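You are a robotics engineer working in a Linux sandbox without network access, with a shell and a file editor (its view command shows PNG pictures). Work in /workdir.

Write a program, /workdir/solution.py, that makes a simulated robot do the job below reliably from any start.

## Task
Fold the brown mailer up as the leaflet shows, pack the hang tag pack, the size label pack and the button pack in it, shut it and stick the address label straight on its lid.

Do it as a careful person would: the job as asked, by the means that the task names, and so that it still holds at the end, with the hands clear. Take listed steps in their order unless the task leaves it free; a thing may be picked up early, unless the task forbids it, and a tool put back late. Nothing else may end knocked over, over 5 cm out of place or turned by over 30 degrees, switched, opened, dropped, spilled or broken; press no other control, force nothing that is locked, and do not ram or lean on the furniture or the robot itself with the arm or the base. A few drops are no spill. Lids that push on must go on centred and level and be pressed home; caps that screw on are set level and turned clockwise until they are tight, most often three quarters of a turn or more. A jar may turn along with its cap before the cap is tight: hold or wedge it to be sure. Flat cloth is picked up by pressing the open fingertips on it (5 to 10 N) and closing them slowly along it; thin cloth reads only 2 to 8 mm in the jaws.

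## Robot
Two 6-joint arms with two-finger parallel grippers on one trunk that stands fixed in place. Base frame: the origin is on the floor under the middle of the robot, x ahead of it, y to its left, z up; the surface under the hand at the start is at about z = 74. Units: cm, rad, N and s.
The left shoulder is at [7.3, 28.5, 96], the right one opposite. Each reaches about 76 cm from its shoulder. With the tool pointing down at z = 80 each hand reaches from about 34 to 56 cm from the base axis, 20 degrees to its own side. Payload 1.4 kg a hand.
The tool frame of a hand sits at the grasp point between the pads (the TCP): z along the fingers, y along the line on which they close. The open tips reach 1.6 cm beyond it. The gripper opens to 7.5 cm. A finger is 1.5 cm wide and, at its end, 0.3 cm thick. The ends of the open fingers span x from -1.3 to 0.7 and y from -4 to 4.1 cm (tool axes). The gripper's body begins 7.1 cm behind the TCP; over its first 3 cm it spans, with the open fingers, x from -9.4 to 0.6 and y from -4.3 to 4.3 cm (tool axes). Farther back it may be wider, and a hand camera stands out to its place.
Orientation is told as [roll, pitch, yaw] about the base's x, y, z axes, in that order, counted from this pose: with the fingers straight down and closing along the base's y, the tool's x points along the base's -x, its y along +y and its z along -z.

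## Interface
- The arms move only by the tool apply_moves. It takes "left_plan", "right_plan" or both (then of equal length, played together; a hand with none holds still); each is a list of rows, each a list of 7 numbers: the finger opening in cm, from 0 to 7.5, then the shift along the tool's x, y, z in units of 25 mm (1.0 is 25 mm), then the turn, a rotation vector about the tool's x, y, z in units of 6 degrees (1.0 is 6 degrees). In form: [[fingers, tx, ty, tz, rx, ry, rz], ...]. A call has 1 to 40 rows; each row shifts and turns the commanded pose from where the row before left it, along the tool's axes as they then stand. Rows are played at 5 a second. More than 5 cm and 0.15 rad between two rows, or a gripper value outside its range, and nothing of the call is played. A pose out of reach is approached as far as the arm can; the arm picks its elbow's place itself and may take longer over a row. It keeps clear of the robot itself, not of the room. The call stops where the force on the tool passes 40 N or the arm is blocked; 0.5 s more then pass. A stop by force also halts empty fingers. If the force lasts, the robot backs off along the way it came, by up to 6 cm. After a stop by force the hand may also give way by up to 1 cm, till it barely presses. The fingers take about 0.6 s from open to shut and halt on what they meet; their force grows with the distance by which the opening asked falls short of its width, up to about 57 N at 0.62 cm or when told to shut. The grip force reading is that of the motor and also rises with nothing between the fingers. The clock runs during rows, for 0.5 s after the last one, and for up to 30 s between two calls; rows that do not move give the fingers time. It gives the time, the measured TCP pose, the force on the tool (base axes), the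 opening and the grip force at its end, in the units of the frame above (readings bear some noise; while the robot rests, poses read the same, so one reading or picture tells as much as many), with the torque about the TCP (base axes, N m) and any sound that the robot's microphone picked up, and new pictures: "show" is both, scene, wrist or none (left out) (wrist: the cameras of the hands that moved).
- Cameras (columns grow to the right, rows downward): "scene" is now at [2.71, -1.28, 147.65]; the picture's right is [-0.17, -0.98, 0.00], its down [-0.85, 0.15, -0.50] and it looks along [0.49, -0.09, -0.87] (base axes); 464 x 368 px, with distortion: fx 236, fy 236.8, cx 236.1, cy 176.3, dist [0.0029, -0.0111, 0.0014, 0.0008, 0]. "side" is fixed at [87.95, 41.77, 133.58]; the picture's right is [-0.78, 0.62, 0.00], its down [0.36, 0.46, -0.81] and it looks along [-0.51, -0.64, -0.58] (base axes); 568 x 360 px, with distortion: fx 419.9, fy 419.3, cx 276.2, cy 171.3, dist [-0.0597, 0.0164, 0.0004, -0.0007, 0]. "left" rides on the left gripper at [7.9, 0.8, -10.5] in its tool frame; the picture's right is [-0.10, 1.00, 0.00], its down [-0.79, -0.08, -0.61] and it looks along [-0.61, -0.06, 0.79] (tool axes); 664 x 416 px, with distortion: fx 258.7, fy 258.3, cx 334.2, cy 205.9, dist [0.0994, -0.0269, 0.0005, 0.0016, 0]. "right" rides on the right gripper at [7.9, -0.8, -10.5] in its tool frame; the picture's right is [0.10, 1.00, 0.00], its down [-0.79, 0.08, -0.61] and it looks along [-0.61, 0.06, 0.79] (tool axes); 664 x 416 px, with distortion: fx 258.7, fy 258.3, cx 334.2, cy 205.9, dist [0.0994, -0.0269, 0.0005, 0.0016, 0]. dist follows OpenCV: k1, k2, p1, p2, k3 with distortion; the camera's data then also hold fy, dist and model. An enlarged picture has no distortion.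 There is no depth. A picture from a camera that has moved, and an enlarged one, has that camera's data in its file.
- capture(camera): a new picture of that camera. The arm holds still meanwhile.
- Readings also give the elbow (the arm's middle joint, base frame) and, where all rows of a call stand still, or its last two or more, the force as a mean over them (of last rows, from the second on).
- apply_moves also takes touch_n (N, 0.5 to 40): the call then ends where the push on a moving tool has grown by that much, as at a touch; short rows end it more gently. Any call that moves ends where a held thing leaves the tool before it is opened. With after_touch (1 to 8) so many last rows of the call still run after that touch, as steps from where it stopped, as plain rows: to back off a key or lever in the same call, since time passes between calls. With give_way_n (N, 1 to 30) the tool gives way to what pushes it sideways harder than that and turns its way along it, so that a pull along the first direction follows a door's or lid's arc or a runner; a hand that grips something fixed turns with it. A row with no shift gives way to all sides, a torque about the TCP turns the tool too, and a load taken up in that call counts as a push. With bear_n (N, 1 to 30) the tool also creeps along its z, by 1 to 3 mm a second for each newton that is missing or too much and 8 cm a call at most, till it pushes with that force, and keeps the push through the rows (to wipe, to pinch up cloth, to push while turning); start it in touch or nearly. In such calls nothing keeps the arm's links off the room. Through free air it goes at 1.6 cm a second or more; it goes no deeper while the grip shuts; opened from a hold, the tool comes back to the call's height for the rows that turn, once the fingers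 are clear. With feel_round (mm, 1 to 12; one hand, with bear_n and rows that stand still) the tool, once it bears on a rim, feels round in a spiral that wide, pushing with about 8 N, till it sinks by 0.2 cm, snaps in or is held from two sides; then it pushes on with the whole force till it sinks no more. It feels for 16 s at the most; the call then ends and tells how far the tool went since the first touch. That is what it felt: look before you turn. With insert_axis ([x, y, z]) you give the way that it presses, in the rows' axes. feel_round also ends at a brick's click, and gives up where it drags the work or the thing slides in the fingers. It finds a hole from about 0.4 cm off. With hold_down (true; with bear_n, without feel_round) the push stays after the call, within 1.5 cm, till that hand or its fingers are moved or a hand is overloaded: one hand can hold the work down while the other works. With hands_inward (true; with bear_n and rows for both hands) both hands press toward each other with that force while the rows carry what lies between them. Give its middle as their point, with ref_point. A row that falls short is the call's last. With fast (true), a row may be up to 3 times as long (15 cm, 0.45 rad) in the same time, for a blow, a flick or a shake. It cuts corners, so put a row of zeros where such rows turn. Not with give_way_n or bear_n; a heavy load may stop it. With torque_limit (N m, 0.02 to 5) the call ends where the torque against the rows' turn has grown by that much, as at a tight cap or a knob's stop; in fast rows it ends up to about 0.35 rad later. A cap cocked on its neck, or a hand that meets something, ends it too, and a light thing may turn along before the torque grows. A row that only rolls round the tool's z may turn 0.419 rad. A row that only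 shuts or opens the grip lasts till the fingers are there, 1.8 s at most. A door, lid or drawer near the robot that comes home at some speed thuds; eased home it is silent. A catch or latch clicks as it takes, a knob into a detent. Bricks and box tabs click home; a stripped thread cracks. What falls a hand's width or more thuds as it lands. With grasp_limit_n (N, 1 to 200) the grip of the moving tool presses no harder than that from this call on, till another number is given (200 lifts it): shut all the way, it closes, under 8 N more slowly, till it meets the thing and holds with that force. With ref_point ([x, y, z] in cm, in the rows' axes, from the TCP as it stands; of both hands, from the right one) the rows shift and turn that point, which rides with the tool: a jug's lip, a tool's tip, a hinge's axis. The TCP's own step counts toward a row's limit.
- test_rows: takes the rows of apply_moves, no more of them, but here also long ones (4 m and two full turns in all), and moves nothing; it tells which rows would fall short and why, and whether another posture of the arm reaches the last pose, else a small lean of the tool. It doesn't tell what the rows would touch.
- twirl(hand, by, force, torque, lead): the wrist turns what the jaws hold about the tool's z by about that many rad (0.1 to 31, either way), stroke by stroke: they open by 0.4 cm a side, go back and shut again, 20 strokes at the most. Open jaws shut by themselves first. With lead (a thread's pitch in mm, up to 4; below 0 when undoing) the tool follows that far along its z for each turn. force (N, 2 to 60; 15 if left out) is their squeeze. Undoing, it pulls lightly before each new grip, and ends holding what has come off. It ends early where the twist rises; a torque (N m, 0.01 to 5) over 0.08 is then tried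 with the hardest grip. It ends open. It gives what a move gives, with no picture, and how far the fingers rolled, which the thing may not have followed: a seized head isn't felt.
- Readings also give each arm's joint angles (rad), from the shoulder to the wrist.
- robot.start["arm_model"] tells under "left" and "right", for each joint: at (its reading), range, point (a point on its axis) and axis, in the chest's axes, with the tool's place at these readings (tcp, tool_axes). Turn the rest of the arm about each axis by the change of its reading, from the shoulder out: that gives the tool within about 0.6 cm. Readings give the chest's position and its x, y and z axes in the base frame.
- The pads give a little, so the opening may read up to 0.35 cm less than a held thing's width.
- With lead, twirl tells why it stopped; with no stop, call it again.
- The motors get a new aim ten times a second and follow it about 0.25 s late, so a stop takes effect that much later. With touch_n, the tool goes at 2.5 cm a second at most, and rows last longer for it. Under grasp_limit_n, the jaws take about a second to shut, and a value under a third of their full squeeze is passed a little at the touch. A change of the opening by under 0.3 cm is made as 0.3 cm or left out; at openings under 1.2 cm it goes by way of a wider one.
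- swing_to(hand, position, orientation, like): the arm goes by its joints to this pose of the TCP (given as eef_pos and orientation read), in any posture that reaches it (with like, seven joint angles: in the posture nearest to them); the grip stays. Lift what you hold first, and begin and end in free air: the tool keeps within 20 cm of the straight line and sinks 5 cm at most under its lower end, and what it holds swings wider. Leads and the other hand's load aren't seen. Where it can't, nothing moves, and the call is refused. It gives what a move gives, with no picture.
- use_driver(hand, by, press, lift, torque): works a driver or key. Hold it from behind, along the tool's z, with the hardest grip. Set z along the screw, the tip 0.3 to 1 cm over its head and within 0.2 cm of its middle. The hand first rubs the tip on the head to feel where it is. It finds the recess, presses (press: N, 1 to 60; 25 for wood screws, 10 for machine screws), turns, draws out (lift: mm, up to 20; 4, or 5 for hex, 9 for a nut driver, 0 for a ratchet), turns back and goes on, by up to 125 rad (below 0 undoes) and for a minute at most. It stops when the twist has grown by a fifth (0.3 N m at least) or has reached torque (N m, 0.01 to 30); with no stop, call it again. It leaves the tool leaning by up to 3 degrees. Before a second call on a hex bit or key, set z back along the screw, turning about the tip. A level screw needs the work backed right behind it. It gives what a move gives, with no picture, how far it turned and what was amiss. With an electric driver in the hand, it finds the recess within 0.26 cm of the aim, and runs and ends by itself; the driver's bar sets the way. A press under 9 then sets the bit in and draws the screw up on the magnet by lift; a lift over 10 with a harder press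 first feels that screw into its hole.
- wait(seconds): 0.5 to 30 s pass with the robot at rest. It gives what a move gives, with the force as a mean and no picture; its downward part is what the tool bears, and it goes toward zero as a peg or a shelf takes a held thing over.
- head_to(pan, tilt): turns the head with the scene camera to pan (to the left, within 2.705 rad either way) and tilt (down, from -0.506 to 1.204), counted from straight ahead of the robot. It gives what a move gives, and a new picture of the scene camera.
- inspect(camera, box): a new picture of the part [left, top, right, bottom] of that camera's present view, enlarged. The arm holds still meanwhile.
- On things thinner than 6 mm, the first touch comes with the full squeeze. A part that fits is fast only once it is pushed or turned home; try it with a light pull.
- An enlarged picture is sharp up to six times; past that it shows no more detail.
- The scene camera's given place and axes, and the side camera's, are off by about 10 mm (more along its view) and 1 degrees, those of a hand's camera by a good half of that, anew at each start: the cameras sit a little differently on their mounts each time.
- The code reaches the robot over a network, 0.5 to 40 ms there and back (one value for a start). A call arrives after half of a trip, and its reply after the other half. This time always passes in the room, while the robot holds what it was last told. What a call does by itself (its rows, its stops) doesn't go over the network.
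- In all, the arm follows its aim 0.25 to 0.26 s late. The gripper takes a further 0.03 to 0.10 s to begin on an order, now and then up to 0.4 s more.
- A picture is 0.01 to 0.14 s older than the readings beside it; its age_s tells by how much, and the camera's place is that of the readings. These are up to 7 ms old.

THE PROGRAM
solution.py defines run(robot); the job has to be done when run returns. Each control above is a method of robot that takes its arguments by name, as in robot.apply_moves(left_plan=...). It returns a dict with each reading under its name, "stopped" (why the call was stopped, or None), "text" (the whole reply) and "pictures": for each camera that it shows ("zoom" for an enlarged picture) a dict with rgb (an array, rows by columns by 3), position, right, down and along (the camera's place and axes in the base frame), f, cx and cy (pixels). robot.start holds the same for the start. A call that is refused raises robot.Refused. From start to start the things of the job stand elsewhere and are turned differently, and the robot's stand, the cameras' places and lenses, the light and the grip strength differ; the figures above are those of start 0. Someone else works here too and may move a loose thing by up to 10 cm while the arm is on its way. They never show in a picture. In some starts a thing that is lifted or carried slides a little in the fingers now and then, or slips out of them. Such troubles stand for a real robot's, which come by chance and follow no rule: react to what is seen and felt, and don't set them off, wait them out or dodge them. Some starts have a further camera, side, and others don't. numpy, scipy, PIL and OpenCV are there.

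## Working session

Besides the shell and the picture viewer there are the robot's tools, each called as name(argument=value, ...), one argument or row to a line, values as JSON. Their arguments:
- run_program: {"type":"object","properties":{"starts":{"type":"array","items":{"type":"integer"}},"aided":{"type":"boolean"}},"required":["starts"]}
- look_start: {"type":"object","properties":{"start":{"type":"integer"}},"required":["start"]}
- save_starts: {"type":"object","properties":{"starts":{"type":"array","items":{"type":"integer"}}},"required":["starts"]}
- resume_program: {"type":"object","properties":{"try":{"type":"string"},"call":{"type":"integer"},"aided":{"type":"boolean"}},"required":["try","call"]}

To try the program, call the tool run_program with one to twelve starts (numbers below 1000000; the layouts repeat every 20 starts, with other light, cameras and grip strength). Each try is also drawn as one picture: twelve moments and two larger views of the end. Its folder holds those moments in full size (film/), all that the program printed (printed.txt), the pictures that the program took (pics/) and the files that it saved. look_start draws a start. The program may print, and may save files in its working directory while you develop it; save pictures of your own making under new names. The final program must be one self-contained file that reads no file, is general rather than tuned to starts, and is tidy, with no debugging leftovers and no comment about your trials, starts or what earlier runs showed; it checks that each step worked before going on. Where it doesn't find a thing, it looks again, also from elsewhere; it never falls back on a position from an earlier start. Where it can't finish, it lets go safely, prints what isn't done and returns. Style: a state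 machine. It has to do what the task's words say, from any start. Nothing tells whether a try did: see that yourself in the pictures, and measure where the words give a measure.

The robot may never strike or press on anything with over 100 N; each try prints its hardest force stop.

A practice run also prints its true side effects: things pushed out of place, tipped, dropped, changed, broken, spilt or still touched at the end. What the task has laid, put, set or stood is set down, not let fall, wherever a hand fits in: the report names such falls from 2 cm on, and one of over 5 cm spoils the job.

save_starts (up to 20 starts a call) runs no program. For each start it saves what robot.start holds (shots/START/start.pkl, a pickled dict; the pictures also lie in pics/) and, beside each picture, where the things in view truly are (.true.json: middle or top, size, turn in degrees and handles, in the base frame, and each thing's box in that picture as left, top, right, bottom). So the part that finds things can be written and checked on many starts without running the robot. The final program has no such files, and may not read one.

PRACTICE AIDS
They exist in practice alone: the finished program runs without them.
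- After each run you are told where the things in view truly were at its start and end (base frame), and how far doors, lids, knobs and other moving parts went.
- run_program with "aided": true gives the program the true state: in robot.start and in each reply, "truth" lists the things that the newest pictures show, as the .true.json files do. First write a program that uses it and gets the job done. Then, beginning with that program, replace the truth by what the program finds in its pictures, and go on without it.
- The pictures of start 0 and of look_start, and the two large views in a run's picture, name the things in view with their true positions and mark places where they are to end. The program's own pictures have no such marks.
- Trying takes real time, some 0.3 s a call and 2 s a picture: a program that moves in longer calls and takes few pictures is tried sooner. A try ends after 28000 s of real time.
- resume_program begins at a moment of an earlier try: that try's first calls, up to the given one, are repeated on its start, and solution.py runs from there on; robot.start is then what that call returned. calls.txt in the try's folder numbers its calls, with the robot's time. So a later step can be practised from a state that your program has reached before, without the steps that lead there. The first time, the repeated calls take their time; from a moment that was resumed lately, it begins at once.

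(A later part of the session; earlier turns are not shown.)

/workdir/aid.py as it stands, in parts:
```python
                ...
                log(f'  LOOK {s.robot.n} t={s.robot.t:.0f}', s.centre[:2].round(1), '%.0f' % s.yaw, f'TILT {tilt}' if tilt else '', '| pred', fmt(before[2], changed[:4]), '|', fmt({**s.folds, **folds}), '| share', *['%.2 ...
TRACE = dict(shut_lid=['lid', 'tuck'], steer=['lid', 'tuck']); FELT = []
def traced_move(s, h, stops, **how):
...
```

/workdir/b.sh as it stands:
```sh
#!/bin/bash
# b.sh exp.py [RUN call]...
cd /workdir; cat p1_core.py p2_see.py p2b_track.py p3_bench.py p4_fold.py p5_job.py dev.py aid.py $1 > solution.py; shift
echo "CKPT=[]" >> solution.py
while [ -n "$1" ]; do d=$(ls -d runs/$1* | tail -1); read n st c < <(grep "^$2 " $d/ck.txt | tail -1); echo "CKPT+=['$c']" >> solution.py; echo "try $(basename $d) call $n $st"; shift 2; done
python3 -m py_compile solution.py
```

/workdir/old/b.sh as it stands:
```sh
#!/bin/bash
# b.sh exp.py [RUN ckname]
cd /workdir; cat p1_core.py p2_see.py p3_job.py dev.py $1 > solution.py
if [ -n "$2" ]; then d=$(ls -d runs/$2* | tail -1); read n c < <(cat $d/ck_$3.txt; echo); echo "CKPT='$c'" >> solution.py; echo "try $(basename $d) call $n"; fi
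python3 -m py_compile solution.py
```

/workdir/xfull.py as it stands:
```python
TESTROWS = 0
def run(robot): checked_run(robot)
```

```bash
cd /workdir && sed -i "s/^TRACE = dict(shut_lid=\['lid', 'tuck'\], steer=\['lid', 'tuck'\]);/TRACE = {};/" aid.py && grep -n "^TRACE" aid.py && ./b.sh xfull.py && cat p4_fold.py
```

```text
106:TRACE = {}; FELT = []


# ---------------------------------------------------------------- folding

def moment(stiffness, angle, rest=-np.inf):
    """What a crease holds against being bent to an angle (N cm): it is a spring until it yields."""
    return stiffness * np.clip(angle - rest, 0, 0.4 * angle + 9.6)


def sprung_back(angle):
    """Where a crease comes to rest after it was bent to an angle."""
    return 0.6 * (angle - 16)


def landing(stop):
    """The stops that bring a hand down slowly, since a bump counts as a high force."""
    hovering = [stop._replace(p=stop.p + up * UP, push=FREE) for up in (1.2, 0.8, 0.5, 0.25, 0)]
    return hovering + [stop._replace(push=share * stop.push) for share in (0.15, 0.35, 1)]


class Folder(Bench):
    """The hands' work on the mailer. Each step leaves in self.folds what it expects the creases to be."""

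    # ---- holding and letting go

    def press_on(self, h, spot, R, force):
        self.travel(h, self.at((*spot, 5), R, 0, CORNER))
        self.move(h, landing(self.at((*spot, CARD), R, 0, CORNER, -force * UP)))

    def lift_off(self, h, up=8):
        p, R = self.hands.goal(h)
        self.move(h, [Stop(p, R), Stop(p + up * UP, R)])

    def pinch_wall(self, h, force=10):
        """Takes a finished side wall between the fingers and presses it on the table."""
        def astride(z, g, n=0):
            return self.at((1 - 0.7 * (z - 3), 8.5 * SIDE[h], z), ahead(35) @ down(180), g, TIP, -n * UP)

        self.travel(h, astride(10, 3.5))
        self.move(h, astride(3, 3.5))
        self.hands.rest(h, 0)
        self.holding[h] = astride(3, 0, force)
        self.move(h, self.holding[h])

    def off_hold(self):
        """The shift (x, y) and the turn that take a held box to where both hands have room at it."""
        return self.work_place() - (1, 0, 3) - vec(*self.centre[:2], self.yaw)

    def shift_hold(self, h):
        """Slides the box that a hand holds back to its place."""
        stop, (*shift, turn) = self.holding[h], np.clip(self.off_hold(), (-3, -3, -12), (3, 3, 12))
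        self.holding[h] = stop._replace(p=self.centre + (*shift, 0) + yawed(turn) @ (stop.p - self.centre), R=yawed(turn) @ stop.R)
        self.move(h, [stop._replace(push=-2 * UP)] + [self.holding[h]._replace(push=-2 * UP)] * 2 + [self.holding[h]], step=1, turn=3)
        self.centre, self.yaw = self.centre + (*shift, 0), self.yaw + turn

    def let_go(self, h, back=9):
        hands = self.hands
        p, R = hands.pose(h)
        self.holding.pop(h, None)
        self.move(h, Stop(p, R))
        hands.rest(h, min(7.5, max(3.0, hands.width(h) + 1)), options=dict(grasp_limit_n=200))
        while back > 1 and not hands.reaches(h, Stop(p - back * R[:, 2], R)):
            back -= 1
        self.move(h, Stop(p - back * R[:, 2], R))

    def press_ridge(self, h):
        """Holds the box down with the fingertips astride the outer corner of a side wall."""
        s, R = SIDE[h], tool(h, 8, 55, 180)
        upper = vec(0, np.sign(R[2, 1]) * 0.65, 1.6)
        stops = [self.at((-1, s * (8.25 + out), WALL_TOP + up), R, 1.3, upper, n * vec(0, -0.12 * s, -1))
                 for up, out, n in ((4, 4, 0), (0.5, 2, 0), (0.4, -0.2, 0), (0, -0.2, 3), (0, 0, 16))]
        self.travel(h, stops[0])
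        self.move(h, stops[1:])

    # ---- flaps that lie on the table

    def stroke(self, h, flap, choices, out, length, angle, most_lean):
        """One fingertip stands on the card behind a crease. The other closes on the flap's edge and takes it up as the hand leans back.

        choices are pairs of a point on the crease and a tool attitude, the squarest first, which a flat flap needs.
        Gives the angle at which the flap is to come to rest.
        """
        hands, out, obstacles = self.hands, vec(*out, 0), self.obstacles(but=flap)
        axis, flat = np.cross(out, UP), angle < 8
        press = -(18 if flat else 13) * UP
        reach, height = length * vec(*cos_sin(angle))

        def heel(g):
            return vec(0.6, -np.sign(R[:, 1] @ out) * g / 2, 1.6)

        def stand(lean, g, push=FREE, up=0.0, asked=None):
            return self.at(foot + up * UP, rot(axis * np.radians(lean)) @ R, asked or g, heel(g), push)

        def footing():
            return vec(*self.where(h, heel(hands.width(h)))[:2], CARD)

        def by_leaning(base, asked):
            stops = []
            for lean in np.r_[[1, 5, 9, 13] if flat else [1, 7, 13], np.linspace(13, most_lean, (most_lean - 13) // 8 + 2)[1:]]:
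                (c, s), inward = cos_sin(lean), np.interp(lean, [15, 35], [5, 3]) if flat else 2
                stops.append(stand(lean, base * c + np.sqrt(max(1, length ** 2 - (base * s + height) ** 2)), press - inward * out, asked=asked))
            return stops, lean, angle + lean

        def by_closing(base):
            top = min(most_lean, 45, np.degrees(np.arcsin(min(1, (length - 1.5) / max(base, 0.1)))))
            peak, stops = min(168, 90 + top + np.degrees(np.arcsin(min(1, base * cos_sin(top)[0] / length)))), []
            for a in np.linspace(angle, peak, int(abs(peak - angle) / 8) + 2):
                lean = np.interp(a, [angle, 130, 150, 170], [0, top, top, top - 15 * (base > length - 0.3)])
                c, s = cos_sin(a - lean)
                span = base * cos_sin(lean)[0] + length * c if c > 0 else base * cos_sin(a)[1] / s
                stops.append(stand(lean, np.clip(span + 0.25, 1.25, 7.5), press - 3 * out * (a > 90)))
            return stops, lean, peak

        leans, behind = range(most_lean, 24, -5), min(7.1 - reach, length + 0.3)
        plans = list(product(choices, leans[:-1])) if flat else [(choice, lean) for lean in leans for choice in choices]
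        for needed, (choice, most_lean) in product((0.2, -1), plans):
            crease, R = vec(*choice[0], CARD), choice[1]
            foot = crease - behind * out
            stops, lean, _ = by_leaning(behind, 7.5) if angle < 31 else by_closing(behind)
            if self.room_at(h, [stand(lean, 7.5, press), stand(-4, 7.5, press - 3 * out)] + stops[::-2], obstacles) > needed:
                break
        else:
            raise Trouble(f"there is no room to raise the {flap} flap")
        tilt, footed, squeeze = (-4.5, press - 5 * out, 10) if flat else (-3, press - 3 * out, 7)
        self.travel(h, self.eased(h, stand(-4, 7.5, up=height + 3)))
        self.move(h, landing(stand(tilt - 1, 7.5, footed)) + [stand(tilt, 7.5, footed)] * 2)
        foot = footing()
        behind = (crease - foot) @ out
        asked = behind + reach - 1.8
        if angle < 31:
            self.move(h, [stand(tilt + a, 7.1, footed, asked=asked) for a in np.linspace(0, 1.5, 6)], options=dict(grasp_limit_n=squeeze))
            foot = footing()
            if angle > 12 and hands.width(h) < asked + 0.6:
                angle = max(31, np.degrees(np.arccos(np.clip((hands.width(h) - behind) / length, 0, 1))))
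        stops, lean, peak = by_leaning(hands.width(h) - reach, asked) if angle < 31 else by_closing(behind)
        self.move(h, stops + stops[-1:] * 2, turn=8.2, options=dict(grasp_limit_n=squeeze if angle < 31 else 16))
        foot = footing()
        self.move(h, [stand(lean, g, press) for g in np.linspace(hands.width(h), 7.5, 4)[[1, 2, 3, 3]]], options=dict(grasp_limit_n=200))
        foot = footing()
        self.move(h, [stand(lean, 7.5), stand(lean, 7.5, up=1.5), self.eased(h, stand(lean / 2, 7.5, up=length + 2.5))], turn=8.2)
        return max(angle, sprung_back(peak))

    def crease_inner_wall(self, h):
        s, top = SIDE[h], self.folds[h + " top"]
        choices = [((-1, 15.45 * s), ahead(forward) @ down(180)) for forward in (8, 2, 15)]
        self.folds[h + " inner"] = self.stroke(h, h + " inner", choices, (0, s), 6.3, top + self.folds[h + " inner"], 55) - top

    def fold_back_ear(self, side):
        name, s = side + " back ear", SIDE[side]
        choices = [((8.3, 8.5 * s), ahead(forward) @ down(180)) for forward in (3, 7, 11, 15, 22, 30)]
        self.folds[name] = self.stroke("right", name, choices, (0, s), 5.15, self.folds[name], 50 if self.folds[name] < 31 else 40)

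    def raise_front(self):
        choices = [((-5.67, v), leftward(skew) @ down(270)) for skew in (4, 12, 25) for v in (-3.5, 3.5)]
        self.folds["front"] = self.stroke("right", "front", choices, (-1, 0), 6.18, self.folds["front"], 50)

    # ---- flaps that stand

    def set_front(self):
        """Pushes the front wall over with the back of a shut finger until its ears give, so that it stays upright."""
        def pushing(angle, load, off=(0, 0, 0)):
            Q, t = self.frame("front", {"front": angle})
            outward, normal = -Q[:, 0], Q[:, 2]
            R = ahead(np.interp(angle, [60, 75, 115], [10, 20, 38])) @ leftward(10) @ down(270)
            s = np.sign(R[:, 1] @ (normal - outward))
            flank = R @ vec(0, -s * 0.19, 0.98)
            flank = unit(flank * (1, 0, 1))
            tip = Q @ vec(-11.85, -4, 0) + t + 1.2 * (flank if flank @ normal < 0 else -outward)
            return self.at(tip + off, R, 0, vec(0, s * 0.22, 1.6), load * moment(0.374, angle) / (5 if angle > 70 else 6.18) * normal)

        start = self.folds["front"]
        self.press_on("left", (3, 6), tool("left", 20, 30, 130), 15)
        self.travel("right", pushing(start, 0, (-2, 0, 4)))
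        self.move("right", [pushing(start, 0, (back, 0, 0)) for back in (-1.5, -0.7, 0)]
                  + [pushing(a, 1) for a in (72, 80, 90, 100, 110, 118, 124, 128, 131, 133) if a > start])
        for loads in ((1.2, 1.4, 1.7, 2), (2.3, 2.6, 2.9, 3.2, 3.2, 3.2)):
            self.move("right", [pushing(133 + 3.5 * load, load) for load in loads])
        self.move("right", [pushing(*x) for x in ((138, 2), (133, 1), (120, 0.7), (100, 0.4), (80, 0), (70, 0), (70, 0, (0, 0, 5)))])
        self.folds.update({"front": 84, "left front ear": -8, "right front ear": -8})
        self.lift_off("left")

    def fold_front_ear(self, h):
        """Pinches the ear from above and turns it right round."""
        hands, s, name = self.hands, SIDE[h], h + " front ear"

        def pinching(angle, g=None, up=0.0):
            Q, t = self.frame(name, {name: angle})
            z, x = Q[:, 0], -s * Q[:, 1]
            return self.at(Q @ vec(-9.07 - up, 12.2 * s, CARD / 2) + t, np.c_[x, np.cross(z, x), z], g, CORNER)

        self.press_on(OTHER[h], (1, -13 * s), tool(OTHER[h], 10, 25, 180), 15)
        start = first = self.folds[name]
        while first < start + 45 and not hands.reaches(h, pinching(first), 0.04):
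            first += 2
        R = pinching(first).R
        above, astride = (Stop(stop.p + (stop.R - R) @ CORNER, R, 4) for stop in (pinching(start, up=6), pinching(start)))
        self.travel(h, above)
        self.move(h, [astride, pinching(first, 3), pinching(first + 3, 0)])
        hands.rest(h, 0)
        self.move(h, [pinching(a) for a in [*np.arange(first + 10, 166, 12), 166, 166, *np.linspace(166, 88, 7)]])
        hands.rest(h, 2.5, rows=1)
        self.move(h, pinching(88, 2.5, 7))
        self.folds[name] = 86
        self.lift_off(OTHER[h])

    def crease_outer_wall(self, h):
        """Pinches the raised inner wall and takes the outer wall up by it."""
        hands, s = self.hands, SIDE[h]
        start, top, rest = self.folds[h + " outer"], self.folds[h + " top"], self.folds[h + " inner"]
        steep = max(top + rest, 55 - start)

        def pinching(outer, inner, g=None, up=0.0, load=0):
            folds = {h + " outer": outer, h + " inner": inner - top}
            (Q, t), R = self.frame(h + " inner", folds), leftward(-s * (90 - outer - inner)) @ ahead(15) @ down(180)
            push = load * moment(0.255, outer, start) / 6.5 * self.frame(h + " outer", folds)[0][:, 2]
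            return self.at(Q @ vec(0, 19.4 * s, CARD / 2) + t - up * R[:, 2], R, g, CORNER, push)

        self.press_on(OTHER[h], (0, -3 * s), tool(OTHER[h], 10, 32, 180), 15)
        stop, R = pinching(start, top + rest), pinching(start, steep).R
        astride = Stop(stop.p + (stop.R - R) @ CORNER, R, 4)
        self.travel(h, Stop(astride.p - 5 * R[:, 2], R, 4))
        self.move(h, [astride, pinching(start, steep, 3), pinching(start, steep, 0)])
        hands.rest(h, 0)
        self.move(h, [pinching(a, np.interp(a, [40, 90], [steep, 25]), load=1) for a in [*np.arange(start + 10, 90, 10), 90, 90]])
        self.move(h, [pinching(*x) for x in ((75, 28), (60, 32), (46, 36))])
        hands.rest(h, 3, rows=1)
        self.move(h, pinching(46, 36, 3, 7))
        self.folds[h + " outer"] = 42
        self.lift_off(OTHER[h])

    def hold_back_up(self):
        """Cranks the back wall up by its ears, hand over hand; the left hand then keeps it up and the box down.

        While both hands have an ear they take the mailer farther out, where the side walls can be pressed.
        The ear is held a little open, which keeps the left wrist out of the right one's way.
        """
        hands = self.hands

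        def take_ear(h):
            name = h + " back ear"
            riding = self.frame(name, {name: 90})[0].T @ ahead(3) @ down(180)

            def pinching(angle, g=None, back=0.0, press=0.0, ear=self.folds[name]):
                Q, t = self.frame(name, {"back": angle, name: ear})
                return self.at(Q @ (vec(9.3, 10.3 * SIDE[h], CARD / 2) - back * riding[:, 2]) + t, Q @ riding, g, TIP, -press * UP)

            self.travel(h, pinching(self.folds["back"], 4, 7))
            self.move(h, pinching(self.folds["back"], 4))
            hands.rest(h, 0, rows=1)
            return pinching

        right = None
        if self.folds["back"] < 36:
            right = take_ear("right")
            self.move("right", [right(a, press=1.5) for a in np.linspace(self.folds["back"], 46, 7)])
            self.folds["back"] = 46
        left = take_ear("left")
        if right:
            self.centre, self.yaw = vec(*self.work_place()[:2] - (1, 0), TABLE), 0.0
            hands.move(step=1, turn=3, left=[left(46, press=1)] * 2, right=[right(46, press=1)] * 2)
            self.move("right", right(46, 0))
            hands.rest("right", 3, rows=1)
            self.move("right", right(46, 3, 8))
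            self.travel("right", PARKED["right"])
        held = left(86, press=8, ear=78)
        tip, edge = yawed(self.yaw) @ leftward(2.5) @ yawed(-self.yaw), self.world((0, 8.83, 0.1))
        self.holding["left"] = held._replace(p=edge + tip @ (held.p - edge), R=tip @ held.R)
        self.move("left", [left(a, press=2) for a in np.linspace(self.folds["back"], 86, 7)] + [held, self.holding["left"]])
        self.folds["back"] = 86

    def roll_wall(self, h):
        """One fingertip rolls the inner wall over the ears while the other backs the outer wall; then the palm presses the tabs home."""
        hands, s, forward, radius = self.hands, SIDE[h], ahead(46) @ down(180), 4.3
        outer0, top0, inner0 = (self.folds[f"{h} {name}"] for name in ("outer", "top", "inner"))

        def rolling(outer, top, inner, off=0.0, load=1):
            outer, top, inner = max(outer, outer0), max(top, top0), max(top + inner, top0 + inner0) - max(top, top0)
            folds = {h + " outer": outer, h + " top": top, h + " inner": inner}
            (Q, t), (P, c) = self.frame(h + " inner", folds), self.frame(h + " outer", folds)
            lead = Q @ vec(2.7, s * (15.81 + radius), 0) + t
            across = lead - (P @ vec(2.7, s * 11.4, -0.1) + c)
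            lean = np.clip(np.degrees(np.arctan2(across[2], -s * across[1])), 2, np.interp(outer, [45, 85], [38, 54]))
            g = np.clip(across @ P[:, 2] / cos_sin(lean + outer - 90)[0], np.clip(np.linalg.norm(across), 1.3, 5), 7.5)
            closing = np.clip((top + inner - 125) / 30, 0, 1)
            push = (1 - closing) * moment(0.24, inner, inner0 - 3) / radius * Q[:, 2] + (outer > 85) * vec(0.3, -1.5 * s, -2 * closing)
            return self.at(lead - off * Q[:, 2], leftward(-s * lean) @ forward, g, vec(0.3, -s * g / 2, 1.6), load * push)

        def astride(z, g, force=0, u=2.7):
            return self.at((u, s * 8.45, z), forward, g, TIP, -force * UP)._replace(part=PALM)

        clear = rolling(0, 0, 0, off=2, load=0)
        self.travel(h, clear._replace(p=clear.p + yawed(self.yaw) @ vec(-3, 2 * s, 6)))
        self.move(h, [clear._replace(p=clear.p + yawed(self.yaw) @ vec(-2, 1.5 * s, 1)), clear, rolling(0, 0, 0, load=0)])
        self.move(h, [rolling(*x) for x in ((55, 3, 36), (70, 6, 44), (85, 8, 60), (88, 10, 74), (89, 12, 88))])
        self.move(h, [rolling(*x) for x in ((89, 12, 104), (89, 12, 118), (89, 18, 126), (90, 32, 125), (90, 48, 124))])
        self.move(h, [astride(2.2, 1.3, 6), astride(1.9, 1.3, 12), astride(1.9, 1.3, 12)])
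        home = self.seat_tabs(h)
        self.folds.update(zip((h + " outer", h + " top", h + " inner"), (90, 85, 95) if home else (52, 36, 75)))
        self.move(h, [Stop(*hands.pose(h), 1.3, -3 * UP, PALM), astride(2.7, 1.3)], options=dict(grasp_limit_n=200))
        self.move(h, [astride(2.7, 3 if home else 7)] * 3 + [astride(11, None, u=-4.3)])

    def seat_tabs(self, h):
        """With the palm on the wall's top, the hand rolls until its inner fingertip holds the tabs over their slots.

        It then presses and rolls back little by little, which takes the friction off until they click in.
        """
        hands = self.hands

        def press(force, roll):
            p, R = hands.pose(h)
            rolled = yawed(self.yaw) @ leftward(SIDE[h] * roll) @ ahead(46) @ down(180)
            self.move(h, [Stop(p + (R - rolled) @ PALM, rolled, 1.3, -force * UP, PALM)] * 3)
            return np.linalg.norm(hands.last[h + "_contact_force"])

        hands.clicks = 0
        for light, most, firm in ((8, 7.5, 30), (4, 7.5, 28), (3, 10.5, 33)):
            for roll in (0, most / 2, most):
                press(light, roll)
            force, felt = 20, press(20, most)
            for roll in [most, *np.arange(most, -1, -1.5), 0, 3, 0]:
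                if hands.clicks >= 2:
                    return True
                force += min(0.7 * (firm - felt), 6, 45 - force)
                felt = press(force, roll)
        return hands.clicks >= 2

    # ---- the lid

    def crease_wings(self):
        """Both hands pinch the lid's wings and turn them in, one after the other."""
        c, s = cos_sin(48)

        def pinching(h, angle, g=None, back=0.0, turn=0.0):
            z, x = vec(-c, -SIDE[h] * s, 0), vec(-s, SIDE[h] * c, 0)
            Q, t = self.frame(h + " wing", {h + " wing": angle})
            R = Q @ leftward(SIDE[h] * turn) @ np.c_[x, np.cross(z, x), z]
            return self.at(Q @ (vec(19.37, SIDE[h] * 11.56, CARD / 2) - back * z) + t, R, g)

        def both(angles, *how):
            self.hands.move(**{h: [pinching(h, a, *how) for a in angles[h]] for h in SIDE})

        start, rest = {h: self.folds[h + " wing"] for h in SIDE}, sprung_back(120)
        for h in SIDE:
            self.travel(h, pinching(h, start[h], 4, 5, 12))
        both({h: [start[h]] for h in SIDE}, 4)
        both({h: [start[h]] * 4 for h in SIDE}, 0)
        both({"left": np.linspace(start["left"], 90, 11).clip(None, 30), "right": np.linspace(start["right"], 132, 11).clip(None, 120)})
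        both({"left": [30] * 6, "right": np.linspace(120, 50, 6)})
        both({"left": np.linspace(36, 132, 9).clip(None, 120), "right": [50] * 9})
        both({"left": np.linspace(120, rest, 5), "right": np.linspace(50, rest, 5)})
        both({h: [rest] * 2 for h in SIDE}, 2.5)
        both({h: [rest] for h in SIDE}, 2.5, 6)
        self.folds.update({h + " wing": rest for h in SIDE})

    def flatten_wings(self):
        """With one finger behind the lid, each hand wipes its wing round and pinches it flat, so that it stays square."""
        Q, t = self.frame("lid", {"back": 88})

        def wiping(h, angle, slack, load=1.0, out=0.0, up=0.0, radius=4.2):
            rest = self.folds[h + " wing"]
            c, s = cos_sin(rest if angle is None else angle)
            depth = radius * s - CARD / 2 * c + CARD / 2
            g = np.clip(depth + slack, 0, 7.5)
            point = Q @ vec(18.97 + up, SIDE[h] * (7.66 + radius * c + CARD / 2 * s + out), depth - max(g, 0.6) / 2) + t
            push = load * moment(0.22, angle or 0, rest) / radius * s
            return self.at(point, tool(h, 5 + 2 * up, 55, 90), g, vec(-0.55, 0, 1.6), vec(0, -SIDE[h] * push, 0))

        def both(steps, **how):
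            self.hands.move(**{h: [wiping(h, *step) for step in steps] for h in SIDE}, **how)

        for h in SIDE:
            self.travel(h, wiping(h, None, 2.5, 0, 5, 4))
        both([(None, 2.5, 0, 2.5), (None, 2.5, 0)])
        both([step for step in ((75, 2.3), (90, 2), (105, 1.8), (118, 1.5), (130, 1.1), (140, 0.7)) if step[0] > self.folds["left wing"]])
        both([(150, 0.3, 0.7), (160, 0, 0.3), (170, -2, 0)], options=dict(grasp_limit_n=15))
        both([(172, -2, 0)] * 6)
        both([(164, 0.3, 0), (152, 0.6, 0.3), (138, 0.9, 0.3), (125, 1.2, 0, 0, 0, 5), (115, 1.2, 0, 1, 0, 6.6)], options=dict(grasp_limit_n=200))
        both([(90, 1.2, 0, 3, 0, 6.2), (90, 1.2, 0, 6, 3, 6.2)])
        self.folds.update({h + " wing": 90 for h in SIDE})

    def crease_tuck(self):
        """Pinches the tuck flap from above and bends it forward."""
        hands, lid0, tuck0 = self.hands, self.folds["lid"], self.folds["tuck"]

        def pinching(lid, tuck, lean, g=0.0, off=-CARD / 2, up=0.0):
            Q, t = self.frame("tuck", {"lid": lid, "tuck": max(tuck, tuck0)})
            R = ahead(lean) @ down(270)
            return self.at(Q @ vec(26.85 + up, 0, -off) + t, R, g, vec(0, np.sign(R[0, 1]) * g / 2, 1.6))

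        top = 85
        while top > 60 and not hands.reaches("right", pinching(-15, top, top - 15), 0.06):
            top -= 3
        self.press_ridge("left")
        self.travel("right", pinching(lid0, 0, 35, 4, 2, 4))
        self.move("right", [pinching(lid0, *x) for x in ((0, 30, 4, 1.8), (8, 28, 2.5, 0.6), (16, 26, 1.2, 0.2), (25, 25))])
        hands.rest("right", 0)
        bends = (-5, 36), (-9, 47), (-13, 58), (-15, top), (-15, top), (-9, 55), (-3, 45), (0, 36)
        self.move("right", [pinching(lid, tuck, lid + tuck) for lid, tuck in bends])
        self.move("right", [pinching(0, 36, 36, 4, 1.85, up) for up in (0, 0, 3)])
        self.folds["tuck"] = 33
        self.lift_off("left")

    def shut_lid(self):
        """The front fingertip curls the tuck flap in and draws the lid down; the rear one lands on the lid and presses it home."""
        span, v, rear = 5.4, 1.5, np.sign(down(270)[0, 1])
        lid0, tuck0 = self.folds["lid"], self.folds["tuck"]

        def curling(lid, tuck, clear=0.0, lean=None, load=1, off=0.0, radius=3.7):
            folds = {"back": 90, "lid": lid, "tuck": tuck}
            (Q, t), (L, e) = self.frame("tuck", folds), self.frame("lid", folds)
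            front = Q @ vec(22.95 + radius, v, -off) + t
            along, _, depth = L.T @ (front - e)
            along -= np.sqrt(max(0, span ** 2 - (depth + clear) ** 2))
            (c, s), on_tuck = cos_sin(tuck), moment(0.33, tuck, tuck0) / radius
            lacking = moment(0.65, lid, lid0) - on_tuck * (radius + 11 * c)
            push = on_tuck * Q[:, 2] + (lacking / max(11 * s, 5) * Q[:, 0] if clear else lacking / (along - 11.97) * L[:, 2])
            if lean is None:
                lean = np.degrees(np.arctan2(*(L @ vec(along, v, -clear) + e - front)[[2, 0]]))
            return self.at(front, ahead(lean) @ down(270), span, vec(0, -rear * span / 2, 1.6), load * push)

        def pressing(lid, force, lean=-2, g=7.5, off=0.0):
            L, e = self.frame("lid", {"back": 90, "lid": lid})
            return self.at(L @ vec(17.4, v, -off) + e, ahead(lean) @ down(270), g, vec(0, rear * g / 2, 1.6), force * L[:, 2])

        self.press_ridge("left")
        if self.tucked():
            self.travel("right", pressing(lid0, 0, off=4))
        else:
            self.travel("right", curling(lid0, tuck0, 1, 30, 0, 2, 6.2))
            self.move("right", [curling(lid0, tuck0, 1, 28, 0, 1.5), curling(lid0, tuck0, 1, 24, 0, 0.2)]
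                      + [curling(max(lid, lid0), max(tuck, tuck0 + more), 1, lean) for lid, tuck, more, lean in ((14, 45, 8, 20), (28, 55, 14, 16))])
            curl = [(36, 65, 1, 14), (39, 78, 1.2), (41, 90, 1), (42, 100, 0.7), (43, 108, 0.3), (45, 113), (49, 114), (53, 114), (58, 114), (63, 113), (68, 111)]
            self.steer("right", [curling(*x) for x in curl] + [curling(71, 109, radius=3.2)] + [curling(73, 107, radius=2.9)] * 3)
            self.move("right", [pressing(*x) for x in ((74, 8, 12, 6.1), (75, 8, 10, 6.5), (76, 8, 7, 7), (77, 8, 3), (77, 8, 3))])
        self.move("right", [pressing(*x) for x in ((79, 8), (83, 9), (83, 9), (89, 11), (89, 11), (92, 16), (92, 16), (92, 16)) if x[0] > min(lid0, 88)])
        self.move("right", [pressing(90, 0), pressing(88, 0, off=3), pressing(88, 0, off=8)])
        self.folds.update({"lid": 91, "tuck": 88})
        self.lift_off("left")

    def tucked(self):
        """Whether the end of the tuck flap is behind the front wall."""
        Q, t = self.frame("tuck", {})
        u, _, z = Q @ vec(28.45, 0, 0) + t
        return u > -6.5 and z < 5.5

    def raise_lid(self):
        """Bends a lid that has sprung half open back up, with the back of a shut finger against its flap's edge."""
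        def lifting(lid, load=1.0, off=(0, 0, 0)):
            (Q, t), R = self.frame("tuck", {"back": 90, "lid": lid}), ahead(np.interp(lid, [-20, 40], [25, 42])) @ down(270)
            return self.at(Q @ vec(28.45, 0, CARD) + t + off, R, 0, vec(0, np.sign(R[0, 1]) * 0.65, -0.6), vec(1.5 * load, 0, 0))

        start = self.folds["lid"]
        self.press_ridge("left")
        self.travel("right", lifting(start, 0, (-4, 0, 3)))
        self.move("right", [lifting(start, 0, (-1.5, 0, -0.5))] + [lifting(lid) for lid in [*np.arange(start, -24, -9), -24, -24]])
        self.move("right", [lifting(lid, 0) for lid in (-12, 0, 12, 20)] + [lifting(20, 0, (-3, 0, 4))])
        self.folds["lid"] = 2
        self.lift_off("left")
```

```bash
cd /workdir && cat p1_core.py && cat dev.py && cat lg2.py
```

```text
"""Fold a roll-end mailer, put three packs in it, shut it and stick the address label on its lid.

Lengths are in cm and angles in degrees, except for joint angles and rotation vectors (rad).
The mailer's own frame has its origin on the table under the middle of the base, u towards the
back wall, v to the left and z up.
"""
import re
from collections import Counter
from enum import Enum
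from itertools import product
from typing import NamedTuple

import cv2
import numpy as np
from scipy.spatial import cKDTree
from scipy.spatial.transform import Rotation

TABLE = 74.0
PLATFORM_FRONT, PLATFORM_TOP = 15.5, 86.3        # the robot's own shoulder platform
SIDE = {"left": 1, "right": -1}
OTHER = {"left": "right", "right": "left"}
TIP = np.array([0.0, 0.0, 1.6])          # middle of the fingers' ends, in the tool frame
CORNER = np.array([0.6, 0.0, 1.6])       # their corner on the camera's side, where the fingers are straight
PALM = np.array([0.65, 0.0, -6.2])
UP = np.array([0.0, 0.0, 1.0])
FREE = np.zeros(3)


class Trouble(Exception):
    """A step did not work."""


# ---------------------------------------------------------------- geometry

def vec(*x):
    return np.array(x, float)


def unit(v):
    return np.asarray(v, float) / np.linalg.norm(v)


def rot(w):
    return cv2.Rodrigues(np.asarray(w, float))[0]


def rotvec(R):
    return Rotation.from_matrix(R).as_rotvec()


def cos_sin(deg):
    return np.cos(np.radians(deg)), np.sin(np.radians(deg))


def wrap(deg, period=360.0):
    return (deg + period / 2) % period - period / 2


def yawed(deg):
    return rot(vec(0, 0, np.radians(deg)))


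def ahead(deg):
    """Leans a downward tool so that its tip leads towards +x."""
    return rot(vec(0, -np.radians(deg), 0))


def leftward(deg):
    """Leans a downward tool so that its tip leads towards +y."""
    return rot(vec(np.radians(deg), 0, 0))


def down(camera):
    """The tool pointing down, with its camera side facing this compass direction."""
    return yawed(camera) @ np.diag([1.0, -1.0, -1.0])


def tool(h, forward, inward, camera):
    """A tool attitude told for the left hand and mirrored for the right one; inward leans the tip towards the other hand."""
    return ahead(forward) @ leftward(-SIDE[h] * inward) @ down(SIDE[h] * camera)


def block(centre, yaw, size, spacing=np.inf):
    """The corners of an upright block, or a grid of points that fills it."""
    grid = np.meshgrid(*[np.linspace(-s / 2, s / 2, int(s / spacing) + 2) for s in size])
    return centre + np.stack(grid, -1).reshape(-1, 3) @ yawed(yaw).T


def slopes(f, x, step):
    """A function's value and its derivatives, by central differences."""
    return f(x), np.stack([(f(x + d) - f(x - d)) / (2 * d.sum()) for d in np.diag(step)], 1)


def robust_fit(linearised, start, spread, scales, noise=0.4):
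    """Gauss-Newton with a shrinking outlier scale and a Gaussian prior round the start."""
    x = np.array(start, float)
    prior = np.diag(1 / np.asarray(spread, float) ** 2)
    for scale in scales:
        e, J = linearised(x)
        w = 1 / (1 + (e / scale) ** 2) ** 2 / max(noise, 2 * scale) ** 2
        x -= np.linalg.solve(J.T @ (J * w[:, None]) + prior, J.T @ (w * e) + prior @ (x - start))
    return x


def through_pose(residual, pose_of, x):
    """Linearises a residual that depends on x only by way of a camera pose."""
    p, R = pose_of(x)
    e, by_pose = slopes(lambda d: residual(p + d[:3], rot(d[3:]) @ R), np.zeros(6), [0.06] * 3 + [0.002] * 3)
    moved = [pose_of(x + d) for d in np.eye(len(x)) * 1e-4]
    return e, by_pose @ np.array([np.r_[p1 - p, (R1 @ R.T)[[2, 0, 1], [1, 2, 0]]] for p1, R1 in moved]).T / 1e-4


# ---------------------------------------------------------------- arms

class Arm:
    """One arm's kinematics, with the errors between its motors' readings and its true pose.

    errors: six joint offsets, sag of elbow and wrist, scale of two wrist joints, a shift and a tilt
    of the whole arm, and the shift and turn of the hand camera on its mount.
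    """
    JOINTS = [0, 1, 3, 4, 5, 6]
    STRAIGHTEST = 0.6                    # with a straighter elbow the tool's place and force are poorly known
    STIFFNESS = vec(7000, 7500, 7500, 1400, 1100, 1100)      # N cm / rad
    SPREAD = np.r_[np.radians([1.5, 1.0, 1.0, 3.5, 3.5, 3.5, 0.12, 0.25, 0.5, 0.4]), [3.0] * 3, np.radians([1.0] * 2),
                   [0.5] * 3, np.radians([1.2] * 3)]
    USUAL = np.r_[np.radians([0, 0, 0, 0, 0, 0, 0.45, -0.25]), np.zeros(13)]
    # Spheres (x, y, z, radius) that cover a finger, tip first, and the rest of the hand.
    FINGER = np.array([(0, 0.1, 1.1, 0.55), (-0.7, 0.3, -0.4, 1.1), (-0.3, 0.8, -2.5, 1.0), (-2.8, 0.8, -2.5, 1.1),
                       (-0.5, 1.4, -5.3, 1.4), (-4.2, 1.4, -5.2, 1.5), (-8, 1.4, -6.4, 1.5)])
    HAND = np.array([(-1, 3, -8, 1.8), (-1, -3, -8, 1.8), (-7.6, 3, -8, 1.8), (-7.6, -3, -8, 1.8), (-4.4, 0, -9.5, 3.1),
                     (-4.4, 0, -13, 3.1), (-4.4, 0, -16.6, 3.6), (-8.3, 0, -10, 1.5), (8.6, 0, -11.6, 2.1), (4, 0, -11.8, 0.8)])

    def __init__(self, model, chest):
        self.zero = vec(*model["at"])[self.JOINTS]
        self.limits = np.array(model["range"], float)[self.JOINTS]
        self.points = np.array(model["point"], float)[self.JOINTS] + chest
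        self.axes = np.array([unit(model["axis"][j]) for j in self.JOINTS])
        self.tcp = vec(*model["tcp"]) + chest
        self.tool = Rotation.from_matrix(np.array(model["tool_axes"]).T).as_matrix()
        self.errors = np.zeros(len(self.SPREAD))

    def chain(self, q):
        """Tool place and axes, and each joint's point and axis, for an arm without errors."""
        R, t, points, axes = np.eye(3), np.zeros(3), [], []
        for point, axis, angle in zip(self.points, self.axes, q - self.zero):
            points.append(R @ point + t)
            axes.append(R @ axis)
            R = R @ rot(axis * angle)
            t = points[-1] - R @ point
        return R @ self.tcp + t, R @ self.tool, np.array(points), np.array(axes)

    def bend(self, q, errors):
        """What the true joint angles have over the motors' ones."""
        p, R, points, axes = self.chain(q)
        masses = np.array([(points[2] + points[3]) / 2, points[3], points[4], p + R @ vec(-4, 0, -11)])
        load = [np.cross(masses[j - 2:] - points[j], -UP) @ axes[j] @ vec(0.1, 0.04, 0.04, 0.08)[j - 2:] for j in (2, 3)]
        wrist = errors[7] * load[1] + errors[8] * (q[3] - 0.6)
        return errors[:6] + vec(0, 0, errors[6] * load[0], wrist, errors[9] * (q[4] - 1.57), 0)

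    def true_chain(self, q, errors):
        p, R, points, axes = self.chain(q + self.bend(q, errors) if errors.any() else q)
        tilt = rot(np.r_[errors[13:15], 0])
        shift = errors[10:13] + self.points[0] - tilt @ self.points[0]
        return tilt @ p + shift, tilt @ R, points @ tilt.T + shift, axes @ tilt.T

    def true_pose(self, q, errors=None):
        return self.true_chain(q, self.errors if errors is None else errors)[:2]

    def drift(self):
        """How far the wrist truly is from where the robot reckons it, with the hand over the middle of the table."""
        q = self.solve(vec(36, self.points[0, 1] / 4, TABLE), ahead(15) @ down(180), vec(0, 0.5, 1.3, 1, 1.57, 0))[0]
        return self.true_chain(q, self.errors)[2][3] - self.chain(q)[2][3]

    def spheres(self, q, g, tips=True, errors=None):
        """Centres and radii of spheres that cover the hand and the forearm."""
        p, R, points, axes = self.true_chain(q, self.errors if errors is None else errors)
        finger = self.FINGER[0 if tips else 3:] + (0, g / 2, 0, 0)
        hand = np.vstack([self.HAND, finger, finger * (1, -1, 1, 1)])
        motor = p + R @ self.HAND[6, :3] - 6.5 * axes[4]
        forearm = np.linspace(points[3], points[2], 5)
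        return np.vstack([p + hand[:, :3] @ R.T, motor, forearm]), np.r_[hand[:, 3], 3.6, 4.6, [3.8] * 4]

    def platform_room(self, q):
        """How far the robot reckons an aim to be from its own platform; it holds back one that comes within a centimetre."""
        centres, radii = self.spheres(q, 7.5, errors=0 * self.errors)
        return (np.maximum(centres[:, 0] - PLATFORM_FRONT, centres[:, 2] - PLATFORM_TOP) - radii).min()

    def give_per_newton(self, q, part=TIP):
        """How far each joint's aim has to lead for a force at a part of the tool."""
        p, R, points, axes = self.chain(q)
        return np.cross(axes, p + R @ part - points) / self.STIFFNESS[:, None]

    def solve(self, p, R, seed, errors=None):
        """Motor angles that put the true tool at a pose, and by how far they miss it (cm)."""
        best = None
        for q in (seed, vec(*seed[:3], 0.5, 1.57, 1.2), vec(*seed[:3], 0.5, 1.57, -1.2)):
            for _ in range(40):
                here, turned, points, axes = self.true_chain(q, self.errors if errors is None else errors)
                miss = np.r_[p - here, 20 * rotvec(R @ turned.T)]
                if np.linalg.norm(miss) < 0.005:
                    return q, 0.0
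                J = np.r_[np.cross(axes, here - points).T, 20 * axes.T]
                dq = np.linalg.solve(J.T @ J + np.eye(6), J.T @ miss)
                q = np.clip(q + dq / max(1, np.abs(dq).max() / 0.4), *self.limits.T)
            if best is None or np.linalg.norm(miss) < best[1] - 0.1:
                best = q, np.linalg.norm(miss)
        return best


class Stop(NamedTuple):
    """A true tool pose with the fingers' opening and the force (N) that a part of it is to exert there. None keeps either."""
    p: np.ndarray
    R: np.ndarray
    g: float = None
    push: np.ndarray = FREE
    part: np.ndarray = TIP


class Hands:
    """Moves both tools through stops. The joints are springs: aim = where a hand should be + give, which makes its push."""

    def __init__(self, robot):
        self.robot, self.last = robot, robot.start
        self.arm = {h: Arm(robot.start["arm_model"][h], vec(*robot.start["chest position"])) for h in SIDE}
        self.opening = {h: min(7.5, self.last[h + "_grip_width"]) for h in SIDE}
        self.want, self.give, self.sent, self.clicks, self.moved_last = {}, {}, {}, 0, "right"
        for h in SIDE:
            self.resync(h)

    def resync(self, h):
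        self.want[h], self.give[h], self.sent[h] = self.joints(h), np.zeros(6), self.reading(h)

    def settle(self, h):
        """Counts on from where the hand has got to, under the strain that it now has."""
        q = self.joints(h)
        self.want[h], self.give[h] = q, self.want[h] + self.give[h] - q

    def joints(self, h):
        """The motors' angles, taken from the pose reading, which has less noise than theirs."""
        arm, read = self.arm[h], vec(*self.last[h + "_joint angles"])[Arm.JOINTS]
        q, miss = arm.solve(*self.reading(h), read, 0 * arm.errors)
        return q if miss < 0.05 else read

    def reading(self, h):
        turn = Rotation.from_euler("xyz", self.last[h + "_orientation"]).as_matrix()
        return vec(*self.last[h + "_eef_pos"]), turn @ down(180)

    def pose(self, h):
        return self.arm[h].true_pose(self.joints(h))

    def goal(self, h):
        return self.arm[h].true_pose(self.want[h])

    def width(self, h):
        return self.last[h + "_grip_width"]

    def force(self, h):
        """The force that the tip exerts, by how far the joints give."""
        q = self.joints(h)
        return np.linalg.lstsq(self.arm[h].give_per_newton(q), self.want[h] + self.give[h] - q, rcond=None)[0]

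    def leeway(self, h, stop, margin=0.05):
        """How much nearer to the platform a stop might be; far below zero if the joints, less a margin, do not reach it."""
        arm = self.arm[h]
        q, miss = arm.solve(stop.p, stop.R, self.want[h])
        if miss > 0.05 or min(np.abs(arm.limits - q[:, None]).min(), q[2] - arm.STRAIGHTEST) < margin:
            return -100.0
        return arm.platform_room(q + arm.give_per_newton(q, stop.part) @ stop.push) - 1

    def reaches(self, h, stop, margin=0.05):
        return self.leeway(h, stop, margin) > 0

    def solve(self, h, p, R, seed):
        q, miss = self.arm[h].solve(p, R, seed)
        if miss > 1.0:
            raise Trouble(f"the {h} hand does not reach {np.round(p, 1)}")
        return q

    def move(self, step=2.0, turn=7.0, show="none", options=None, **ways):
        """Straight lines from stop to stop; both hands' lists are played side by side."""
        ways = {h: way if isinstance(way, list) else [way] for h, way in ways.items()}
        tracks = {h: [(self.want[h], self.give[h], self.opening[h])] for h in ways}
        for stops in zip(*ways.values()):
            legs, count = {}, 1
            for h, (p, R, g, push, part) in zip(ways, stops):
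                q, give, opening = tracks[h][-1]
                p0, R0 = self.arm[h].true_pose(q)
                more = 0 * give if push is None else self.arm[h].give_per_newton(self.arm[h].solve(p, R, q)[0], part) @ push - give
                legs[h] = p0, R0, p - p0, rotvec(R0.T @ R), give, more, opening if g is None else g
                need = max(np.linalg.norm(p - p0) / step, np.degrees(np.linalg.norm(legs[h][3])) / turn, abs(more).max() / 0.03)
                count = max(count, int(np.ceil(need - 0.05)))
            for h, (p0, R0, shift, swing, give, more, g) in legs.items():
                for k in np.arange(1, count + 1) / count:
                    tracks[h].append((self.solve(h, p0 + k * shift, R0 @ rot(k * swing), tracks[h][-1][0]), give + k * more, g))
        return self.play(tracks, show, options)

    def swing(self, h, route, g):
        """Goes through free air by the joints, from one set of motor angles to the next."""
        self.play({h: [(self.want[h], self.give[h], g)] + [(q, np.zeros(6), g) for q in route]})
        self.anchor(h)

    def anchor(self, h):
        """Tells the robot a free hand's aim in absolute terms, since it shifts the aim of a hand that was held back."""
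        p, R = self.arm[h].chain(self.want[h])[:2]
        try:
            self.last = self.robot.swing_to(hand=h, position=p.tolist(), like=np.insert(self.want[h], 2, 0).tolist(),
                                            orientation=Rotation.from_matrix(R @ down(180).T).as_euler("xyz").tolist())
        except self.robot.Refused:
            return
        self.sent[h] = p, R
        if self.last["stopped"]:
            self.resync(h)

    def play(self, tracks, show="none", options=None):
        """Has lists of (motor angles, give, opening) played.

        Card slipping past a finger ends a call, and so does a row that the robot holds back; the rest is then played anew.
        """
        self.moved_last = next(iter(tracks))
        while len(tracks[self.moved_last]) > 1:
            aims = {h: (self.want[h], self.give[h], self.opening[h]) for h in SIDE}
            rows, poses, heads_for = self.rows(tracks)
            for i in range(0, len(heads_for), 40):
                plans = {h + "_plan": rows[h][i:i + 40] for h in rows}
                self.last = self.robot.apply_moves(show=show if i + 40 >= len(heads_for) else "none", **plans, **(options or {}))
                self.clicks += self.last["text"].count("click")
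                short = re.findall(r"(left|right) hand out of reach.*?row (\d+):.*?short by ([\d.]+) cm and ([\d.]+) rad", self.last["text"])
                if self.last["stopped"] or short:
                    break
            else:
                break
            if self.last["stopped"]:
                for h in SIDE:
                    self.resync(h)
                if "left the tool" not in self.last["stopped"]:
                    raise Trouble(self.last["stopped"])
                point = heads_for[i + int(re.search(r"row (\d+)", self.last["stopped"])[1]) - 1]
                tracks = {h: tracks[h][point:] if h in tracks else [aims[h]] * (heads_for[-1] + 1 - point) for h in SIDE}
            else:
                row = i + int(short[0][1]) - 1
                missing = {h: float(cm) + 20 * float(rad) for h, _, cm, rad in short}
                for h, track in tracks.items():
                    self.cut_short(h, *poses[h][row:row + 2], missing.get(h, 0), track[heads_for[row]])
                tracks = {h: track[heads_for[row] + 1:] for h, track in tracks.items()}
            tracks = {h: [(self.want[h], self.give[h], 0)] + track for h, track in tracks.items()}
        return self.last

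    def cut_short(self, h, start, end, missing, point):
        """Counts on from the aim at which the robot left a row."""
        (p, R), (q, self.give[h], self.opening[h]) = start, point
        shift, turn = end[0] - p, rotvec(R.T @ end[1])
        done = max(0, 1 - missing / (np.linalg.norm(shift) + 20 * np.linalg.norm(turn) + 1e-6))
        self.sent[h] = p + done * shift, R @ rot(done * turn)
        self.want[h] = self.arm[h].solve(*self.sent[h], q + self.give[h], 0 * self.arm[h].errors)[0] - self.give[h]

    def rows(self, tracks):
        """For each hand the rows and the aims between them, and for each row the point of the tracks that it heads for."""
        rows, poses, heads_for = {h: [] for h in tracks}, {h: [self.sent[h]] for h in tracks}, []
        for i in range(1, len(tracks[self.moved_last])):
            for count in range(1, 200):
                legs = {h: self.leg(h, track[i - 1], track[i], count) for h, track in tracks.items()}
                if all(np.linalg.norm(row[1:4]) < 1.7 and np.linalg.norm(row[4:]) < 1.4 for leg, _ in legs.values() for row in leg):
                    break
            heads_for += [i] * count
            for h, (leg, aims) in legs.items():
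                rows[h] += leg
                poses[h] += aims
                self.sent[h], (self.want[h], self.give[h], self.opening[h]) = aims[-1], tracks[h][i]
        return rows, poses, heads_for

    def leg(self, h, start, end, count):
        aims = [self.arm[h].chain(q)[:2] for q in np.linspace(start[0] + start[1], end[0] + end[1], count + 1)[1:]]
        return [np.r_[end[2], R0.T @ (p - p0) / 2.5, np.degrees(rotvec(R0.T @ R)) / 6].tolist()
                for (p0, R0), (p, R) in zip([self.sent[h]] + aims, aims)], aims

    def rest(self, h, g=None, rows=2, show="none", options=None):
        """Stands still, to work the fingers or to let the arm settle."""
        return self.play({h: [(self.want[h], self.give[h], self.opening[h] if g is None else g)] * (rows + 1)}, show, options)


# ---------------------------------------------------------------- DEV ONLY
import sys, pickle, base64, zlib, time, traceback
np.set_printoptions(precision=2, suppress=True, linewidth=200)
LOG = open('log.txt', 'w', buffering=1)
def log(*a): LOG.write(' '.join(map(str, a)) + '\n')
def short(n): return ''.join(w[0] for w in n.split()) if ' ' in n else n
def keyof(n): return n.replace('brown mailer ', '').replace(' wall top', ' top').replace(' wall', '').replace(' flap', '').replace('lid wing', 'wing')
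def packed_view(v): return dict(png=cv2.imencode('.png', v.rgb)[1], p=v.p, R=v.R, focal=v.focal, middle=v.middle, lens=v.lens, white=v.white)
class Counting:
    def __init__(s, r): s._r = r; s.n = 0; s.start = r.start; s.Refused = r.Refused; s.truth = {}; s.t = 0
    def __getattr__(s, k):
        f = getattr(s._r, k)
        def g(**kw):
            if k == 'apply_moves' and globals().get('TESTROWS', 1):
                P = {a: b for a, b in kw.items() if a.endswith('_plan')}
                if max(np.abs(np.array(b)[:, 1:]).max() for b in P.values()) > 0.02:
                    t = s._r.test_rows(**P)['text']; s.n += 1
                    if 'short' in t: log('   SHORT', s.n, sys._getframe(3).f_code.co_name, sys._getframe(4).f_code.co_name, re.sub(r'row (\d+)(, \d+)*', r'r\1', t).replace('\n', ' ')[:150])
            s.n += 1; r = f(**kw); s.t = r.get('time_s', s.t)
            if r.get('stopped'): log('   STOP', s.n, r['stopped'][:260])
            for l in r.get('text', '').split('\n'):
                if 'out of reach' in l: log('   SHORT', s.n, '<'.join(sys._getframe(k).f_code.co_name for k in range(2, 6)).replace('move<', '').replace('traced_', ''), l.replace('out of reach, approached as far as the arm can: ', '')[:130], 'of', max([len(b) for a, b in kw.items() if a.endswith('_plan')] or [0]))
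            if r.get('pictures'): s.truth.update({t['name']: t for t in r.get('truth', [])})
            for l in r.get('text', '').split('\n'):
                if any(w in l.lower() for w in ('sound', 'heard', 'click', 'thud', 'microph')): log('   SOUND', s.n, l[:90])
            return r
        return g
class Dev(Job):
    def __init__(s, robot):
        ck = globals().get('CKPT'); robot = Counting(robot); s.gauge = None; s.saved = 0
        if not ck or robot.start['time_s'] < 1: Job.__init__(s, robot); return
        d = min((pickle.loads(zlib.decompress(base64.b64decode(c))) for c in ck), key=lambda d: abs(d['hands']['last']['time_s'] - robot.start['time_s']) + abs(vec(*d['hands']['last']['right_eef_pos']) - robot.start['right_eef_pos']).sum())
        s.holding = {}; s.__dict__.update(d['job']); s.robot = robot; robot.n = d['n']; s.state = State[s.state]; s.held = {h: (n, Stop(*x)) for h, (n, x) in s.held.items()}; s.holding = {h: Stop(*x) for h, x in s.holding.items()}
        log('RESUME', d['n'], d['hands']['last']['time_s'], robot.start['time_s'])
        s.hands = object.__new__(Hands); s.hands.__dict__.update(d['hands']); s.hands.robot = robot; s.hands.arm = {}
        for h in SIDE: a = s.hands.arm[h] = object.__new__(Arm); a.__dict__.update(d['arm'][h])
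    def ck(s):
        H = {k: v for k, v in s.hands.__dict__.items() if k not in ('robot', 'arm')}; H['last'] = {k: v for k, v in H['last'].items() if k not in ('pictures', 'truth')}
        J = {k: v for k, v in s.__dict__.items() if k not in ('robot', 'hands')}; J['state'] = s.state.name; J['holding'] = {h: tuple(x) for h, x in s.holding.items()}; J['held'] = {h: (n, tuple(x)) for h, (n, x) in s.held.items()}
        d = dict(job=J, hands=H, arm={h: a.__dict__ for h, a in s.hands.arm.items()}, n=s.robot.n)
        open('ck.txt', 'a').write(f"{s.robot.n} {s.state.name} " + base64.b64encode(zlib.compress(pickle.dumps(d))).decode() + '\n')
    def save(s, tag, views, **more):
        s.saved += 1
        pickle.dump(dict(tag=tag, n=s.robot.n, views=[packed_view(v) for v in views], truth=dict(s.robot.truth), gauge=s.gauge, **more), open(f'd{s.robot.n:04d}_{tag}.pkl', 'wb'))
    def st(s, tag, *hs, part=TIP):
        for h in hs or SIDE:
            p, R = s.hands.pose(h); c, Rc = s.hands.goal(h); B = yawed(s.yaw)
            log('  ', s.robot.n, tag, h[0], 'tip', s.where(h, part), 'e', (p + R @ part - c - Rc @ part) @ B, 'er %.0f' % np.degrees(np.linalg.norm(rotvec(R @ Rc.T))), 'f', (s.hands.force(h) @ B).round(1), 'read', (vec(*s.hands.last[h + '_contact_force']) @ B).round(0), 'g', s.hands.width(h))
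    def zoom(s, cam='side', p=(0, 0, 5), rad=14):
        if cam not in s.robot.start['pictures'] and cam == 'side' and not globals().get('CKPT'): cam = 'scene'
        v = View(s.robot.capture(camera=cam)['pictures'][cam], vec(0, 0)); P = s.world(p); x, y = v.pixels(P); r = v.focal[0] * rad / np.linalg.norm(P - v.p); rx = r * v.size[0] / v.size[1]
        s.robot.inspect(camera=cam, box=[int(max(0, x - rx)), int(max(0, y - r)), int(min(v.size[0], x + rx)), int(min(v.size[1], y + r))])
    def set_gauge(s):
        t = s.robot.truth['brown mailer']; s.gauge = vec(*t['centre'][:2], 74), s.centre.copy(), wrap(s.yaw - t['yaw'] - 90)
    def gauged(s, p, yaw):
        t0, c0, dy = s.gauge
        return c0 + yawed(dy) @ (vec(*p) - t0), wrap(yaw + 90 + dy)
import sys,subprocess,re
# compact: collapse stroke series, drop repeats
out=subprocess.run(['python3','lg.py']+sys.argv[1:],capture_output=True,text=True).stdout.split('\n'); last=None; seen=set()
for l in out:
    m=re.match(r' (\d+) (crease_inner_wall \w+|fold_back_ear \w+|raise_front) => +(\[.*?\] \S+) .*?\((\w+)=\d+\)(.*)',l)
    if m:
        v=re.search(m[4]+r'=(-?\d+)',m[5]); t=(v[1] if v else '.')+(' '+m[5][m[5].index('WRONG'):] if 'WRONG' in m[5] else '')
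        print((' '+t) if last==m[4] else f'{"" if last else chr(10)} | {m[1]} {m[4]} {m[3]}: {t}',end=''); last=m[4]; continue
    if l.startswith('====='): seen=set()
    k=re.sub(r'\d\.\d\d','',l)
    if k in seen or not l: continue
    seen.add(k); print('\n'+l.replace('; the commanded pose is now the measured one','').replace('stopped in ','')[:190],end=''); last=None
print()
```

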